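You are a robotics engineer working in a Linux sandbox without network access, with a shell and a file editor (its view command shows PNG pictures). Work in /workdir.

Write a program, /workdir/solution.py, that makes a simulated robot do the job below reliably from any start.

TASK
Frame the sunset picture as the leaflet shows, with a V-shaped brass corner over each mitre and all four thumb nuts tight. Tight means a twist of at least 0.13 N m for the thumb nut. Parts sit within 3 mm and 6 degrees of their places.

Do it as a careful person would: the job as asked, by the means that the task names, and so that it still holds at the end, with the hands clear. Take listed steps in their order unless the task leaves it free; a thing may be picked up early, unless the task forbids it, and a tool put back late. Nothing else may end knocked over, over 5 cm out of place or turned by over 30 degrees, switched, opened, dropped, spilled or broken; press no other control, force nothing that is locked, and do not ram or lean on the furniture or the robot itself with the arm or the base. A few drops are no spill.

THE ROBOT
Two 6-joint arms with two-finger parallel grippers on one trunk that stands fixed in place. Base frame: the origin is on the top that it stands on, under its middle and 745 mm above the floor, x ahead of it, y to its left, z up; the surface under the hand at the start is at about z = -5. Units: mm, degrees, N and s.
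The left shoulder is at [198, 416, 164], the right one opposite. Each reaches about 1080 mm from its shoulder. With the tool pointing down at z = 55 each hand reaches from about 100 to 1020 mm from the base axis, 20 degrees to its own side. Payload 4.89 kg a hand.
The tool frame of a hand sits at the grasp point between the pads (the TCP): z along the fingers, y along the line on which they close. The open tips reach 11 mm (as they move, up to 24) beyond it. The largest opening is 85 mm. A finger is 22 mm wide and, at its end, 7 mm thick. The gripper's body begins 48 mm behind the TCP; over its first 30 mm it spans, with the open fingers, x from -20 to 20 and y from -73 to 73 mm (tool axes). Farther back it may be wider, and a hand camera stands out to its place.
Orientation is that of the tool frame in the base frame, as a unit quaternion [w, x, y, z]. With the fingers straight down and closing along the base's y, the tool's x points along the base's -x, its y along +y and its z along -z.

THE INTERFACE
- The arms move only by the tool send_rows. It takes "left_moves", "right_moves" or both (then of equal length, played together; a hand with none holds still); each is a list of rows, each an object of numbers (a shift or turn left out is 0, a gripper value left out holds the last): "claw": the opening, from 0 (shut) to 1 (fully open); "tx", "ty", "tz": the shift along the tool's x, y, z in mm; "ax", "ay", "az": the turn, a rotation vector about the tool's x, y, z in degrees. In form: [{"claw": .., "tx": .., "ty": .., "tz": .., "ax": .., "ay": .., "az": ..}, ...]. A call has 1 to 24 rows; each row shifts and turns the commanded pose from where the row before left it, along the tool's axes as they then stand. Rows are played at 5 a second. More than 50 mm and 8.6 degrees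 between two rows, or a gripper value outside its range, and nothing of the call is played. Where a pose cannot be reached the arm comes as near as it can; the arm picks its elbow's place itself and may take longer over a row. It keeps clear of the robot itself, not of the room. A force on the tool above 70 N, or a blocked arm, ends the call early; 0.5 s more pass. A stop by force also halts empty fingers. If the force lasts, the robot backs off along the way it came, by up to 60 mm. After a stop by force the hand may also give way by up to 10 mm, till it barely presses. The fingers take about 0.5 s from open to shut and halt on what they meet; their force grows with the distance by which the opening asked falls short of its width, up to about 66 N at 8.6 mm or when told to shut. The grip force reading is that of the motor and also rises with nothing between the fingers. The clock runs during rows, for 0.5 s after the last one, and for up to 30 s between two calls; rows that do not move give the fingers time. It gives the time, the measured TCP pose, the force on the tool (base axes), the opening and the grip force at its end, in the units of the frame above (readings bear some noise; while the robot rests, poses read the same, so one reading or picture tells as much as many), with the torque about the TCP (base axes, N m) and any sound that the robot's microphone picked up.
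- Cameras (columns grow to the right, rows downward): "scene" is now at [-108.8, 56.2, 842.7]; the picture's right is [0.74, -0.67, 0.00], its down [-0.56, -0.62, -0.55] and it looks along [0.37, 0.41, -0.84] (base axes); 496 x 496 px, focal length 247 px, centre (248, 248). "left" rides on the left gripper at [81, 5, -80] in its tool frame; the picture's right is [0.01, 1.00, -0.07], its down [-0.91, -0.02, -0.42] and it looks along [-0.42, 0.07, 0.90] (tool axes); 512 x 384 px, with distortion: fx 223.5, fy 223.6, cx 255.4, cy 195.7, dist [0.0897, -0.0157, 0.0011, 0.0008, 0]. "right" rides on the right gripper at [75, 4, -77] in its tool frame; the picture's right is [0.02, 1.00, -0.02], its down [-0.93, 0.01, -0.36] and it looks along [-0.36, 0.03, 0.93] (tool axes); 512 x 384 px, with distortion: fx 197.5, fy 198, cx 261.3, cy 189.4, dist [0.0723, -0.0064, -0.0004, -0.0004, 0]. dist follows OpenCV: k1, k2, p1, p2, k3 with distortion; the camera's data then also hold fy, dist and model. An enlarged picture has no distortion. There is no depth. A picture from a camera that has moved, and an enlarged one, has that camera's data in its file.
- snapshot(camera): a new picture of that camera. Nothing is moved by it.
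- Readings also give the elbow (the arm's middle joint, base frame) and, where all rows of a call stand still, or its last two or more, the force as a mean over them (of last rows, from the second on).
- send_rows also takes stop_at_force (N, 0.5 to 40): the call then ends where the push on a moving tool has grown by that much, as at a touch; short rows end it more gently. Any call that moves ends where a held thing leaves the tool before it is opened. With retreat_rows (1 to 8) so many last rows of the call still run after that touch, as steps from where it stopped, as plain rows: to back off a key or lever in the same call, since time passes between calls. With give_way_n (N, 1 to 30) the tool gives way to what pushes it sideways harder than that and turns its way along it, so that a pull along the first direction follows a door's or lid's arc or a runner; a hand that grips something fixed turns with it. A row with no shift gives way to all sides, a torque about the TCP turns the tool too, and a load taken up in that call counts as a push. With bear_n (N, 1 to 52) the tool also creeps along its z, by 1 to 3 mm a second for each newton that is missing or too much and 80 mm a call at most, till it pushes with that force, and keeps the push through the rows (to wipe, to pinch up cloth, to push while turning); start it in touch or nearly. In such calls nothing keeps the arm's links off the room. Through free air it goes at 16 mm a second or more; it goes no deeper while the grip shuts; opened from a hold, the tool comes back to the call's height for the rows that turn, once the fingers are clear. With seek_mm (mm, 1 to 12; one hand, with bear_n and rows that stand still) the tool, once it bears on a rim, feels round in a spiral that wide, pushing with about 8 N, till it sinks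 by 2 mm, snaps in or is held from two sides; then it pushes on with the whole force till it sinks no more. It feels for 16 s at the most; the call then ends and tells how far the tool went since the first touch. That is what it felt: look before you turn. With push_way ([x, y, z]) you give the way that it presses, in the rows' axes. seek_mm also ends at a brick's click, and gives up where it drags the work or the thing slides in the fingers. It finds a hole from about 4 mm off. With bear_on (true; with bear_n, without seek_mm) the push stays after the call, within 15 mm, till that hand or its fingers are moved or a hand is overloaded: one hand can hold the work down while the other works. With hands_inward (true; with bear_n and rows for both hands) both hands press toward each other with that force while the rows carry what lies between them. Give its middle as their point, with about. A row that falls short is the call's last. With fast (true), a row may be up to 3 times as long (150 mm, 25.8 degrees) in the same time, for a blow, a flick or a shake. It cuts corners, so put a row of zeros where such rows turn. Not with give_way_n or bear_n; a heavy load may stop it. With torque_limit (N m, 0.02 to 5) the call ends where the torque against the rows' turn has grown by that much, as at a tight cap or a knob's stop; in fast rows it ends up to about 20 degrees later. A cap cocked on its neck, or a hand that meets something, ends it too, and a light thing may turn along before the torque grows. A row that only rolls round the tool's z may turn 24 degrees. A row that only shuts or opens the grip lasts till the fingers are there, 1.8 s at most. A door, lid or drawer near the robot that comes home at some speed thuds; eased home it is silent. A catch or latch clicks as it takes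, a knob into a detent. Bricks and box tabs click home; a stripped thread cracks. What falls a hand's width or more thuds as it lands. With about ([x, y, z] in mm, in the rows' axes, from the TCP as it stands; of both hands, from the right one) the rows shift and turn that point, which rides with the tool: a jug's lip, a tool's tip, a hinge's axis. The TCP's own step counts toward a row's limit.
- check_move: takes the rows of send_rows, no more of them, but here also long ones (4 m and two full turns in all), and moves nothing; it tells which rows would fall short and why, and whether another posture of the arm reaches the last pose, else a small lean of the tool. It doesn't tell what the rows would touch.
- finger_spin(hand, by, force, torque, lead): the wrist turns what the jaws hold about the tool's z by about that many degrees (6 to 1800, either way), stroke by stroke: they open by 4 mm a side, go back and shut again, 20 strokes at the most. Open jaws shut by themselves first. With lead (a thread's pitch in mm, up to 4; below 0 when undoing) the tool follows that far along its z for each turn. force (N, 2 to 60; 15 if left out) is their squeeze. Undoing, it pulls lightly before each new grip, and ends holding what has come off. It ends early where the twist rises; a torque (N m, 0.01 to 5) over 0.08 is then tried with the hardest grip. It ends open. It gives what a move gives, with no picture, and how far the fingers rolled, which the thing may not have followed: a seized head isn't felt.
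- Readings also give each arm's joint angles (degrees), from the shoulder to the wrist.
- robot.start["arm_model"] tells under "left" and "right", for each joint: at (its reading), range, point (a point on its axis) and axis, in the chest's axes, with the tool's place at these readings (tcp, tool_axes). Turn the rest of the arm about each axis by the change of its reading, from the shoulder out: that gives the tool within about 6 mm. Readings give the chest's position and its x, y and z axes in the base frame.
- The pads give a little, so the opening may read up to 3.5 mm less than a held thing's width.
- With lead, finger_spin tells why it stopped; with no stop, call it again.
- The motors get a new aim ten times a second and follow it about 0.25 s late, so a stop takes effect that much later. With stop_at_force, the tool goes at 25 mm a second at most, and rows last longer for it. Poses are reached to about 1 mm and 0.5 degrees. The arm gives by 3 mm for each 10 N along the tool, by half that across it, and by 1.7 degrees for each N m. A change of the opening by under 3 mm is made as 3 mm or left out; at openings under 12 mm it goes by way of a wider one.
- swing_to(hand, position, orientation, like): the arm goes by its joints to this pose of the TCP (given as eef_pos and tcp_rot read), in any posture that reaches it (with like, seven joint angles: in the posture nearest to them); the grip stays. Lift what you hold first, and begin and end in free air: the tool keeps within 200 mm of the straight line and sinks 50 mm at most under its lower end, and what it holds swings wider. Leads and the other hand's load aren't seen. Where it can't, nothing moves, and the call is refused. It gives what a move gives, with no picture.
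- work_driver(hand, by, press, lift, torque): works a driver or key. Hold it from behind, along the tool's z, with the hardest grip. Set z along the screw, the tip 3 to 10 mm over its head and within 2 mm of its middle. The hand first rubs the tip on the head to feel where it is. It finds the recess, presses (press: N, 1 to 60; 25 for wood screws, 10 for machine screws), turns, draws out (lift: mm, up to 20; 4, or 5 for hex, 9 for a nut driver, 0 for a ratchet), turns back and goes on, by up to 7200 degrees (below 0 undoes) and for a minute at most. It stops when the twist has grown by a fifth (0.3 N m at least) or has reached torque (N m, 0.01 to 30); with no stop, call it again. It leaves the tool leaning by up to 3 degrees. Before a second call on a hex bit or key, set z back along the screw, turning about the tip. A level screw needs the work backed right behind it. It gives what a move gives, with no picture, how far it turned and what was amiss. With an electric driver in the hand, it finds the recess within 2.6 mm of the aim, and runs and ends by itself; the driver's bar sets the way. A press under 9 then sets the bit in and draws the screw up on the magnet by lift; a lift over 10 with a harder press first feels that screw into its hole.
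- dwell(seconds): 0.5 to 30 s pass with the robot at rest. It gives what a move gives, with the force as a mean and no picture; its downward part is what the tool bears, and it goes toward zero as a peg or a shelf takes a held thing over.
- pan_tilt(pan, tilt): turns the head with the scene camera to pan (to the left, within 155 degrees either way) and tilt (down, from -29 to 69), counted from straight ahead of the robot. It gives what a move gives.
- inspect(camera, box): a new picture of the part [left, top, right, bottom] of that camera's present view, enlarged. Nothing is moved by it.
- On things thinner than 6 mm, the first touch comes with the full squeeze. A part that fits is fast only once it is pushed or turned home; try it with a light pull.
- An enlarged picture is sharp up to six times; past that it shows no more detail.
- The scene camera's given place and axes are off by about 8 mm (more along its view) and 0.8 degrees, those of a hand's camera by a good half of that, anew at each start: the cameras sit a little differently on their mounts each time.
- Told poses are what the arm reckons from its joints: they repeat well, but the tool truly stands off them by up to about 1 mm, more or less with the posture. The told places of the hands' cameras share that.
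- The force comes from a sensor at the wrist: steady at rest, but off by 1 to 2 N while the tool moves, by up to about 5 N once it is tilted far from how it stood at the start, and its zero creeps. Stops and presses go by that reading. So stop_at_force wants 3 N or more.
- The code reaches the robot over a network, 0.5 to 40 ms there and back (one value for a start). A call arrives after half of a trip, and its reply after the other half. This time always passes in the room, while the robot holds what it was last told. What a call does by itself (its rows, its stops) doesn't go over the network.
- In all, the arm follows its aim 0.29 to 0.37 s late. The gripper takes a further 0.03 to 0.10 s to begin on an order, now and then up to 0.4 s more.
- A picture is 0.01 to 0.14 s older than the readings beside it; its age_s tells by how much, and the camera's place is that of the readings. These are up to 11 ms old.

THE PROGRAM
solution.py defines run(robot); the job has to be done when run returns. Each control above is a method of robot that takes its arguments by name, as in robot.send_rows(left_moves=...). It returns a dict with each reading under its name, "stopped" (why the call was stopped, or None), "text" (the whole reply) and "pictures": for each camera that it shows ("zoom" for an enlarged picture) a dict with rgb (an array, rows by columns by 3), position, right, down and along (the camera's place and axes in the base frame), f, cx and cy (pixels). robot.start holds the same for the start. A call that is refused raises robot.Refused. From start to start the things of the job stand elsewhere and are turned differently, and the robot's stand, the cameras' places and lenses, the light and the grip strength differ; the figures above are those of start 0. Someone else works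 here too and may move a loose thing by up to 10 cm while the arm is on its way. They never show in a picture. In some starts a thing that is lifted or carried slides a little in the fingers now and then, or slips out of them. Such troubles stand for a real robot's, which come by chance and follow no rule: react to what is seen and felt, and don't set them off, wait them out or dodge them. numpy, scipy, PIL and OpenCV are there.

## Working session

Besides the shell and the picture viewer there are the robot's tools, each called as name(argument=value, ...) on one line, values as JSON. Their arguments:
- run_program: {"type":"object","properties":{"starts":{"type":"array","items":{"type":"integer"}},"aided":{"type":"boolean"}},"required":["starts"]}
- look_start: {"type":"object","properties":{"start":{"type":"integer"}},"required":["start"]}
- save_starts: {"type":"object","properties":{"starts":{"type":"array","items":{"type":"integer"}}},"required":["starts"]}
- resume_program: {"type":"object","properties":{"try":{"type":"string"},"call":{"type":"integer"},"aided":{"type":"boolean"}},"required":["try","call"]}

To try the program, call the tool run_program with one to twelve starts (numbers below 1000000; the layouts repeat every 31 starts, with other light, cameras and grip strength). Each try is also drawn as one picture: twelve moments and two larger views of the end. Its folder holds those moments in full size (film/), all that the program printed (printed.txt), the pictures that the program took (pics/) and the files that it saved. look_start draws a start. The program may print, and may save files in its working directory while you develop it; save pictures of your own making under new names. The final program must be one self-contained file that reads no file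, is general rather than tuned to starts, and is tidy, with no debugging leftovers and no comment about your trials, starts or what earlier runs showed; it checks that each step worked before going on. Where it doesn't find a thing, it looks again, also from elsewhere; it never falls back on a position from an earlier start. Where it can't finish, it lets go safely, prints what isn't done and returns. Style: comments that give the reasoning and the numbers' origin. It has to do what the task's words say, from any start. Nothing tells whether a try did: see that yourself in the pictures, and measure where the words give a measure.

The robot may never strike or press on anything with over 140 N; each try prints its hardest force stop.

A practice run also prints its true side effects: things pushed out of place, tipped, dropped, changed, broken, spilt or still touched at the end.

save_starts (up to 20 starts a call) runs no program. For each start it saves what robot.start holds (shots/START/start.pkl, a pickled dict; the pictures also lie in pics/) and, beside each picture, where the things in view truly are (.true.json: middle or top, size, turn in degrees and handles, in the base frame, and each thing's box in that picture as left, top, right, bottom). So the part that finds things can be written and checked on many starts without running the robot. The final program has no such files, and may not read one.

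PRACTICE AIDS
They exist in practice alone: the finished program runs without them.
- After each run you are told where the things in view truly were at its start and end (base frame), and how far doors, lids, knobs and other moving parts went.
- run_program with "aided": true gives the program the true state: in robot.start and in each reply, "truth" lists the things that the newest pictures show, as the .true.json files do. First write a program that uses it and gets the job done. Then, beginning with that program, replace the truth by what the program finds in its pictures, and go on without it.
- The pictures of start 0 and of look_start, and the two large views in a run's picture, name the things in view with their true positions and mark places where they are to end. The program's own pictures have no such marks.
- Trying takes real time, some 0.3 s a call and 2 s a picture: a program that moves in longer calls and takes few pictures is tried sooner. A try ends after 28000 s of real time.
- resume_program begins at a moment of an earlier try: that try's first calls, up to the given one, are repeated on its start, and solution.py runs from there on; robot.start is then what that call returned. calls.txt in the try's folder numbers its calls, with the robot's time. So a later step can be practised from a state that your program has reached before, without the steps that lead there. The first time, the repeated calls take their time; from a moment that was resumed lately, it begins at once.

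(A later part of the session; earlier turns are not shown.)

```bash
cd /workdir && cat src/i_flat.py
```

```text
# ---------------------------------------------------------------------------------------------------------------------
# The parts that lie flat: they are taken from above and lowered straight onto their seats

CLEARLY = 0.77  # of the edges of a part that lies as it should, at least this share fits; of a fallen one, less
HOVER = 55.0  # a carried part's underside over the panel, clear of the studs
UNDER = 5.0  # the tips reach this far under spacer and mount, for a safe hold; these drop the last bit between the pins
ENGAGED = 6.2  # a nut's height over its seat when its thread meets the stud's; on top of the stud it is 9.5


def grip_width(part):
    return {**BAR, 'corner': 2 * LEG_HALF, 'nut': 2 * NUT_RADIUS}.get(part.kind, RAIL_OUT + RAIL_IN) * part.scale


def grips_of(part, lean):
    """The tool's poses on a part, each with a cost. Near a base or the leaflet the tool has to lean; it does so about
    the line on which the fingers close, and by 30 degrees at most toward the camera, which would get too low."""
    s, kind, width = part.scale, part.kind, grip_width(part)
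    if kind in BAR:  # across a side, best the middle of a long one
        low, (a, b) = -UNDER, np.array(SHEET) * s - width / 2
        places = [(turn('z', yaw) @ shift(x, b), abs(x) / 20) for yaw in (0, 180) for x in (0, -30, 30)]
        places += [(turn('z', yaw) @ shift(y=a), 3) for yaw in (90, 270)]
    elif kind in RAIL_HALF:  # by its lip, so that the inner finger stays over the pane
        low = (RAIL_HEIGHT - RAIL_LIP) * s + 1.5
        places = [(shift(x, (RAIL_OUT - RAIL_IN) / 2 * s), abs(x) / 5) for x in (0, -20, 20)]
    elif kind == 'corner':  # across a leg
        low, out = -0.3, LEG_HALF * s + 17 + abs(lean) / 10
        places = [(lying(-out, 0, 0, 180), 0), (lying(0, -out, 0, 270), 0)]
    else:
        low, places = 3.5, [(turn('z', yaw), 0) for yaw in range(0, 180, 45)]
    grips = []
    for (place, cost), yaw, angle in itertools.product(places, (0, 180), {lean, -lean} - {-45}):
        sin, cos = np.sin(np.radians(angle)), np.cos(np.radians(angle))  # the 22 mm wide tips then hold with a corner
        tips = shift(-11 * cos * angle / 45, 0, low + 11 * abs(sin)) @ turn('y', angle)
        hidden = 3 * (kind == 'corner' and yaw == 180)  # the knee then lies behind the fingers, for the camera
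        hidden += max(0, -angle) / 8 * (kind != 'nut')  # and a low camera sees little of part and panel
        grips.append((place @ turn('z', yaw) @ tips @ shift(z=tip_reach(width)) @ DOWN, cost + hidden + lean / 3))
    return grips


def hand_room(cell, part, tool, opening, floor=-np.inf):
    """How near the fingers (22 mm wide, 7 mm thick at the end, then spreading) and the camera get to the table and to other
    parts. The floor on which the part lies does not count: the tips stop on that."""
    profile = [(0, 0), (7, 0), (9, 10), (12, 22), (16, 36), (28, 48), (38, 62), (63 - opening / 2, 81)]
    fingers = [(x, side * (opening / 2 + out), tip_reach(opening) - up)
               for x in (-11, -4, 4, 11) for side in (-1, 1) for out, up in profile]
    points = apply(tool, np.r_[fingers, box_corners((60, -34, -124), (108, 39, -76))])
    points[:, 2] = np.maximum(points[:, 2], floor + 4)
    gaps = [other.distance(points).min() for other in [cell.panel, *cell.parts] if other is not part]
    return min(gaps + [points[:, 2].min() - cell.table] * bool(floor < cell.table - 50))


def is_covered(cell, arm, part, tool):
    """Whether the frame stands between the hand's camera and a part."""
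    ray = np.linspace(part.centre, (tool @ arm.mount)[:3, 3], 30)
    return any(other.distance(ray).min() < 5 for other in cell.seated(*RAIL_HALF))


def plan_flat(cell, part):
    """The arm, grip and seat for a part, chosen so that the others of its kind can also get to a seat; or None.

    Room beyond 12 mm earns nothing, so a plain grip by the arm that is at work wins wherever it will do."""
    if part.kind == 'nut':  # it is round, so its grips can be lined up with the nearest base
        part.pose = lying(*part.pose[:3, 3], np.degrees(np.arctan2(*nearest_spoke(cell, [part.centre])[::-1])))
    seats = cell.free_seats(part.kind)
    parts = [part, *(other for other in cell.loose(part.kind) if other is not part)][:len(seats)]
    best = {}
    for lean in (0, 15, 30, 45):
        for arm in cell.arms:
            putting = {}  # a round nut gives the same few tool poses again and again

            def put_ease(seat):
                tool = cell.panel.pose @ seat @ grip
                key = (tool.round(1) + 0).tobytes()
                if key not in putting:
                    putting[key] = cell.ease(arm, [tool, shift(z=45) @ tool], apply(inverse(grip), part.hull()))
                return putting[key]

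            for grip, cost in grips_of(part, lean):
                cost += 2 * (arm is not cell.working)
                for i, each in enumerate(parts):
                    tool = each.pose @ grip
                    take = min(cell.ease(arm, [tool, shift(z=70) @ tool]),
                               4 * hand_room(cell, each, tool, grip_width(each) + 10, each.pose[2, 3]))
                    blind = 3 * is_covered(cell, arm, each, shift(z=16) @ tool)
                    for j, turns in enumerate(seats if take > 0 else []):
                        seat = max(turns, key=put_ease)
                        ease = min(take, put_ease(seat))
                        mark = min(4 * ease - 9, ease, 12) + 0.01 * (take + put_ease(seat)) - cost - blind
                        if ease > 0 and mark > best.get((i, j), [-99])[0]:
                            best[i, j] = mark, arm, grip, seat
        orders = [order for order in itertools.permutations(range(len(seats)), len(parts)) if (0, order[0]) in best]
        marks = {order: [best.get(pair, [-50])[0] for pair in enumerate(order)] for order in orders}
        order = max(orders, key=lambda order: sum(marks[order]), default=None)
        if order and min(marks[order]) > 12 - (lean + 15) / 3:  # more lean could not do better
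            break
    if not order:
        return None
    log('plan', part.kind, best[0, order[0]][1].name, 'lean', round(tilt_of(best[0, order[0]][2])), np.array(marks[order]))
    return best[0, order[0]][1:]


def shows_bore(picture, nut):
    """Whether a nut is upside down: the rim of its 6 mm bore is a step from light to dark, while a dome's middle gleams."""
    middles = ground_grid(nut.pose @ shift(z=NUT_HEIGHT * nut.scale), *[np.arange(-3, 3.1, 0.5)] * 2).reshape(-1, 1, 3)
    inner, outer = (sample(picture, np.log(picture.rgb.sum(2) + 30), middles + circle(0, 0, 0, radius, count=24).points)[0]
                    for radius in (2.4 * nut.scale, 4 * nut.scale))
    log('bore', np.percentile(outer - inner, 35, axis=1).max())
    return np.percentile(outer - inner, 35, axis=1).max() > 0.1


def measure_part(cell, arm, part, pictures, spread, reaches):
    """Refines a lying part's pose from pictures, the last one just taken. Returns the share of its edges that fit."""
    if part.kind in ('corner', 'nut'):
        pictures = [cell.enlarge(arm, pictures[-1], part.bodies(), 10)]
    if part.kind == 'nut' and 'nut' in cell.astray and spread > 2 and shows_bore(pictures[0], part):
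        return 0
    if part.kind == 'nut':  # the gleams and shades on its dome are stronger than its edge, so only the material counts
        pictures[0].rgb = np.dstack([100 * brassiness(tones_of(cell, pictures[0]))] * 3)
    tip = spread if part.kind in BAR and len(pictures) > 1 else 1e-3  # these lie on bars, and may have tipped off one
    height = spread / 4 if part.kind == 'corner' else tip  # their rest is 11 to 13 mm high
    spreads = spread, spread, height, tip, tip, 1e-3 if part.kind == 'nut' else spread
    pose, share = fit_pose(pictures, part.outline, part.pose, spreads, reaches)
    log('measure', part.kind, six_of(inverse(part.pose) @ pose), share)
    part.pose = pose
    return share


def tell_from_shadow(part, pictures):
    """A card's shadow is a ring like the card, and the black spacer's is as dark. So fits are started from places round
    about, and the one with the sharpest edges is taken."""
    flat = lying(*part.pose[:3, 3], yaw_of(part.pose))
    guesses = [part.pose] + [flat @ shift(x, y) for x in (0, -10, 10) for y in (0, -10, 10)]
    guesses = [climb(pictures, part.outline[::2], guess, TIPPING_STEPS, 4)[1] for guess in guesses]
    fits = [fit_pose(pictures, part.outline, guess, [4] * 6, (4, 2.5, 1.5))[0] for guess in guesses]
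    part.pose = best_supported(pictures, part.outline, fits)[1]


def look_closely(cell, arm, part):
    """Finds a part anew from straight above; someone may have moved it since it was last seen. Returns the share of its
    edges that fit."""
    two = part.kind in BAR or part.kind in cell.astray  # two views tell the height
    for _ in range(3):
        pictures = []
        for aside in (-45, 45) if two else (0,):
            pictures += cell.view(arm, part.centre + aside * part.pose[:3, int(part.kind in RAIL_HALF)], 240)
        others = [other.centre for other in cell.loose(part.kind) if other is not part]
        found = best_first((mark / np.hypot(80, np.linalg.norm(seen.centre - part.centre)), mark, seen)
                           for mark, seen in detect(cell, pictures, part.kind, part.centre)
                           if not any(np.linalg.norm((seen.centre - other)[:2]) < 12 for other in others))
        if not found:
            break
        _, mark, seen = found[0]
        if np.linalg.norm((seen.centre - part.centre)[:2]) < 20:
            part.pose = seen.pose
            if part.kind in BAR:
                tell_from_shadow(seen, pictures)
            share = measure_part(cell, arm, seen, pictures, 4, (4, 2.5, 1.5))
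            if LOOKS[part.kind][0] == 'brass' and mark < 0.3 and share < CLEARLY:  # a joint in a pine rest reaches 0.26
                break
            if share > (0.5 if part.kind in BAR or not two else CLEARLY):
                part.pose = seen.pose
            cell.parts += [other for _, mark, other in found[1:] if mark > 0.42]  # the survey may have missed these
            return share
        cell.mistaken += [(part.kind, part.pose[:2, 3])] * (part.kind not in cell.astray)
        part.pose = seen.pose
    raise cell.forget(part, 'is not where it seemed to be')


def take_flat(cell, arm, part, grip):
    """Takes a part, keeping an eye on it till the fingers are just above it."""
    width = grip_width(part)
    above, opening = {'corner': (25, 85), 'nut': (35, 50)}.get(part.kind, (50, width + 30))

    def watch(part, least):
        if not is_covered(cell, arm, part, arm.pose) and measure_part(cell, arm, part, [cell.look(arm)], 2, (3, 1.5, 1)) < least:
            raise Trouble(f'the {part.kind} has moved')

    cell.travel(arm, drawn_back(part.pose @ grip, above), opening)
    watch(part, 0.5)
    tool, under = part.pose @ grip, UNDER * (part.kind in BAR)
    arm.line(drawn_back(tool, 16 + under), opening=width + 10)
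    watch(copy.copy(part), 0.35)  # the fingers now hide too much of it for a measurement
    if arm.lower(tool, step=4):
        if arm.pose[2, 3] > tool[2, 3] + under + 2.5:
            raise Trouble(f'the fingers met something beside the {part.kind}')
        arm.line(shift(z=0.3) @ arm.aim)
    grip = grip @ shift(*(inverse(tool) @ arm.pose)[:3, 3] * [1, 0, 1])  # the fingers centre the part
    take_up(cell, arm, part, width, part.pose)
    arm.hold = grip
    if part.kind in BAR:  # if it has tipped, the way has to allow for its lowest corner
        measure_hold(arm, part, [from_tool(arm, cell.look(arm))])


def from_tool(arm, picture):
    """The picture with its camera placed in the tool's frame, in which a held part stands still."""
    picture, back = copy.copy(picture), inverse(arm.pose)
    picture.pose, picture.hidden = back @ picture.pose, [apply(back, body) for body in picture.hidden]
    return picture


def centre_on_stud(cell, arm, picture, seat):
    """Rails and corners have play, so the aim is taken at the stud itself: a flat top 3 mm wide, with a 1 mm chamfer."""
    tip = pose = cell.panel.pose @ shift(*seat[:2, 3], STUD[2] * cell.scale)
    close = cell.enlarge(arm, picture, tip[:3, 3], 8)
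    rings = (circle(0, 0, 0, 1.5, count=24) + circle(0, 0, -1, 2.5, count=40)).scaled(cell.scale)
    for steps in (np.arange(-3.5, 3.6, 0.25), np.arange(-0.3, 0.31, 0.1)):
        support, pose = best_supported([close], rings, [pose @ shift(x, y) for x in steps for y in steps])
    log('stud', (pose - tip)[:2, 3], support)
    DEBUG.append(('stud', close.call, tip, pose))
    if support > 0.3:
        cell.set_panel(shift(*(pose - tip)[:2, 3]) @ cell.panel.pose)


def measure_hold(arm, part, pictures):
    """Finds how a part lies in the fingers. The pads fix it across them, but thin card may droop; and if the edges don't
    fit, it has slid down or swung between them."""
    fingers, droop = shift(z=tip_reach(arm.opening) - 3), 1.0 if part.kind in BAR else 0.1
    outline = {'nut': part.outline, 'corner': Outline(*part.outline.columns()[:3])}.get(part.kind, part.outline.solid())
    turns = (1e-3,) * 3 if part.kind == 'nut' else (droop, 0.15, 0.15)
    pose, share = fit_pose(pictures, outline, inverse(arm.hold), (0.5, 0.3, 0.2, *turns), (2.5, 1.5, 1), fingers)
    if share < 0.9 and part.kind != 'nut':
        guesses = [fingers @ turn('y', swing) @ inverse(arm.hold @ fingers) for swing in range(-10, 11, 5)]
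        fits = [fit_pose(pictures[-1:], outline, guess, (1, 0.3, 2, droop, 3, 0.2), (5, 3, 2, 1.5, 1), fingers)
                for guess in guesses]
        pose, share = max([(pose, share)] + [(slid, fit - 0.07) for slid, fit in fits], key=lambda pair: pair[1])
    log('in hand', six_of(inverse(fingers) @ pose @ arm.hold @ fingers), share)
    if share < 0.55:
        raise Trouble(f'the {part.kind} has shifted in the fingers')
    arm.hold = inverse(pose)


def aim_flat(cell, arm, part, seat):
    """Carries a part over its seat, measuring the panel and the part in the fingers on the way."""
    hover, small, held = shift(z=HOVER * cell.scale - seat[2, 3]) @ seat @ arm.hold, part.kind in ('corner', 'nut'), []
    camera = (hover @ arm.mount)[:3, 3]
    sight = (camera - hover[:3, 2] * (camera[2] - STUD[2] * cell.scale) / hover[2, 2])[:2]

    def has_room(stop):
        return cell.ease(arm, [stop], arm.load) > 8 and np.linalg.norm(nearest_spoke(cell, apply(stop, arm.load))) > BULGE

    def look_at(place):
        stops = [cell.panel.pose @ shift(*share * (place - sight)) @ hover for share in (1, 0.7, 0.4, 0)]
        cell.travel(arm, next(filter(has_room, stops), stops[-1]))
        part.pose = arm.pose @ inverse(arm.hold)
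        picture = cell.look(arm)
        held.append(from_tool(arm, cell.enlarge(arm, picture, part.bodies(), 8) if small else picture))
        picture.hidden += part.bodies()
        return picture

    # The hand first stops where its camera looks at the middle of the panel, and so sees edges all round. Spacer and mount
    # would hide the panel's near end from there, so that is looked at through their window.
    first = np.clip(sight, (-65, -40), (65, 40)) + 75 * hover[:2, 0] * (part.kind in BAR)
    for least in (0.72, 0.55):
        pictures = [look_at(first), look_at(seat[:2, 3] if small else sight)]
        if measure_panel(cell, pictures, cell.panel.pose, (3, 2, 1.5), least):
            break
        find_panel_again(cell, arm)
    else:
        raise Trouble('the back panel cannot be measured')
    if small:
        centre_on_stud(cell, arm, pictures[1], seat)
    cell.travel(arm, cell.panel.pose @ hover)
    measure_hold(arm, part, held[-2:])


def press_in(cell, arm, part, seat):
    """Lowers a part onto its pins or its stud. Returns how much too high it then seems."""
    s, place = cell.scale, cell.panel.pose @ seat
    goal = shift(z=ENGAGED * s * (part.kind == 'nut')) @ place @ arm.hold
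    if part.kind in RAIL_HALF:
        # A rail goes down 7 mm outside its place and then in between its neighbours, before the pins reach its holes.
        out = 7 * place[:3, 1]
        arm.line(shift(*out + [0, 0, (STUD[2] + 3) * s]) @ goal)
        if not arm.lower(shift(*out + [0, 0, 16.5 * s]) @ goal):
            arm.play([shift(*share * out + [0, 0, 16.5 * s]) @ goal for share in (0.7, 0.4, 0.2, 0, 0)])
    else:
        arm.settle(shift(z=(STUD[2] + 3) * s - seat[2, 3]) @ place @ arm.hold)
    arm.lower(shift(z=-2) @ goal, step=2.5)
    log('short', arm.pose[2, 3] - goal[2, 3], arm.force)
    force, home = 4 if part.kind in (*BAR, 'nut') else 9, goal[2, 3] + UNDER * (part.kind in BAR)
    if arm.pose[2, 3] > home + 0.8:  # heights are known to about 1 mm
        ease_home(arm, home + 1.8, force)
    # On top of its stud a nut is 3 mm too high; on their pins a corner is 5 mm and the others 13 or more. Less than that
    # comes of a slide in the fingers.
    if arm.pose[2, 3] > home + {'nut': 1.8, 'corner': 3.8}.get(part.kind, 6):
        raise Trouble(f'the {part.kind} does not go down')
    return arm.pose[2, 3] - home


def set_in(cell, arm, part, seat):
    """Leaves a part on its seat. True if it was felt to go all the way down."""
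    down = False
    with contextlib.suppress(Slipped):  # from here, it may well have dropped into place
        down = press_in(cell, arm, part, seat) < 1.8
        arm.grip(grip_width(part) + 24)  # a part may cling to a pad: at this width the pins strip it off
    arm.held = None
    note_seated(cell, part, seat)
    arm.rise(35)
    return down


def is_on_seat(cell, arm, part):
    """Sees from above whether a rail or a corner is on its seat. A glare may hide it, so it gets a second look."""
    for point in (cell.panel.pose[:3, 3], part.centre):
        pictures = cell.view(arm, point, 230)
        if not measure_panel(cell, pictures, cell.panel.pose, (6, 3, 1.5)):
            pictures = find_panel_again(cell, arm)
        pose, share = fit_pose(pictures, part.outline.solid(), part.pose, (1, 1, 1e-3, 1e-3, 1e-3, 1), (3, 2), tolerance=1.2)
        log('seat', part.kind, six_of(inverse(part.pose) @ pose)[[0, 1, 5]], share)
        if share > 0.45:
            return True
    return False


def choose_flat(cell, kind):
    """A loose part of this kind, measured and lying as it should, and the plan for it."""
    if cell.attempt > 1:
        cell.astray.add(kind)
    if cell.attempt:  # the last attempt may have pushed the frame, whose own parts must not be taken for loose ones
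        with contextlib.suppress(Trouble):  # a fallen card may hide it
            find_panel_again(cell, cell.working)
    if not cell.loose(kind):
        take_stock(cell, survey(cell))
    if not cell.loose(kind):
        raise Trouble(f'no {kind} is in sight')
    part = cell.loose(kind)[0]
    for looks in range(8):
        plan, stray = plan_flat(cell, part), kind in cell.astray - BAR.keys()
        cell.change_to(plan[0] if plan else cell.handiest(part.centre))
        share = look_closely(cell, cell.working, part)
        if share < 0.5 and not stray:
            raise cell.forget(part, 'is not where it seemed to be')
        doubted = stray and (share < CLEARLY or cell.attempt % 4 == 3 and not looks)  # or it keeps failing as it lies
        if not doubted or set_right(cell, part):
            plan = plan_flat(cell, part)
            if plan:
                return part, plan
            cell.astray.add(kind)  # it may tip over as it is fetched
            fetch(cell, part)
    raise cell.forget(part, 'cannot be brought to lie as it should')


def put_flat(cell, kind):
    part, (arm, grip, seat) = choose_flat(cell, kind)
    cell.change_to(arm)
    take_flat(cell, arm, part, grip)
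    aim_flat(cell, arm, part, seat)
    down = set_in(cell, arm, part, seat)
    if kind in (*RAIL_HALF, 'corner') and not is_on_seat(cell, arm, part):
        raise cell.unseat(part, 'is not on its seat')
    if not down and kind not in BAR:
        # Where to feel its top. Over an empty seat the fingers get at least 4 mm lower.
        top = {'corner': (-PIN_GAP / 2, 0, BRASS), 'nut': (0, 0, ENGAGED + NUT_HEIGHT)}.get(kind, (0, 8, RAIL_HEIGHT))
        if feels_wrong(cell, part.pose @ shift(*np.array(top) * part.scale)):
            raise cell.unseat(part, 'is not down on its seat')
    cell.astray.discard(kind)
    cell.spot = None


def put_card(cell, kind):
    """Spacer or mount. The side that was held went down by feel; the far one could still hang on a pin."""
    if not cell.seated(kind):
        put_flat(cell, kind)
    part = cell.seated(kind)[0]
    a, b = (np.array(SHEET) - BAR[kind] / 2) * cell.scale
    hand = apply(inverse(part.pose), cell.working.pose[:3, 3])[:2]
    check_sheet(cell, part, sorted([(0, b), (0, -b), (a, 0), (-a, 0)], key=lambda place: hand @ place)[:2])
```

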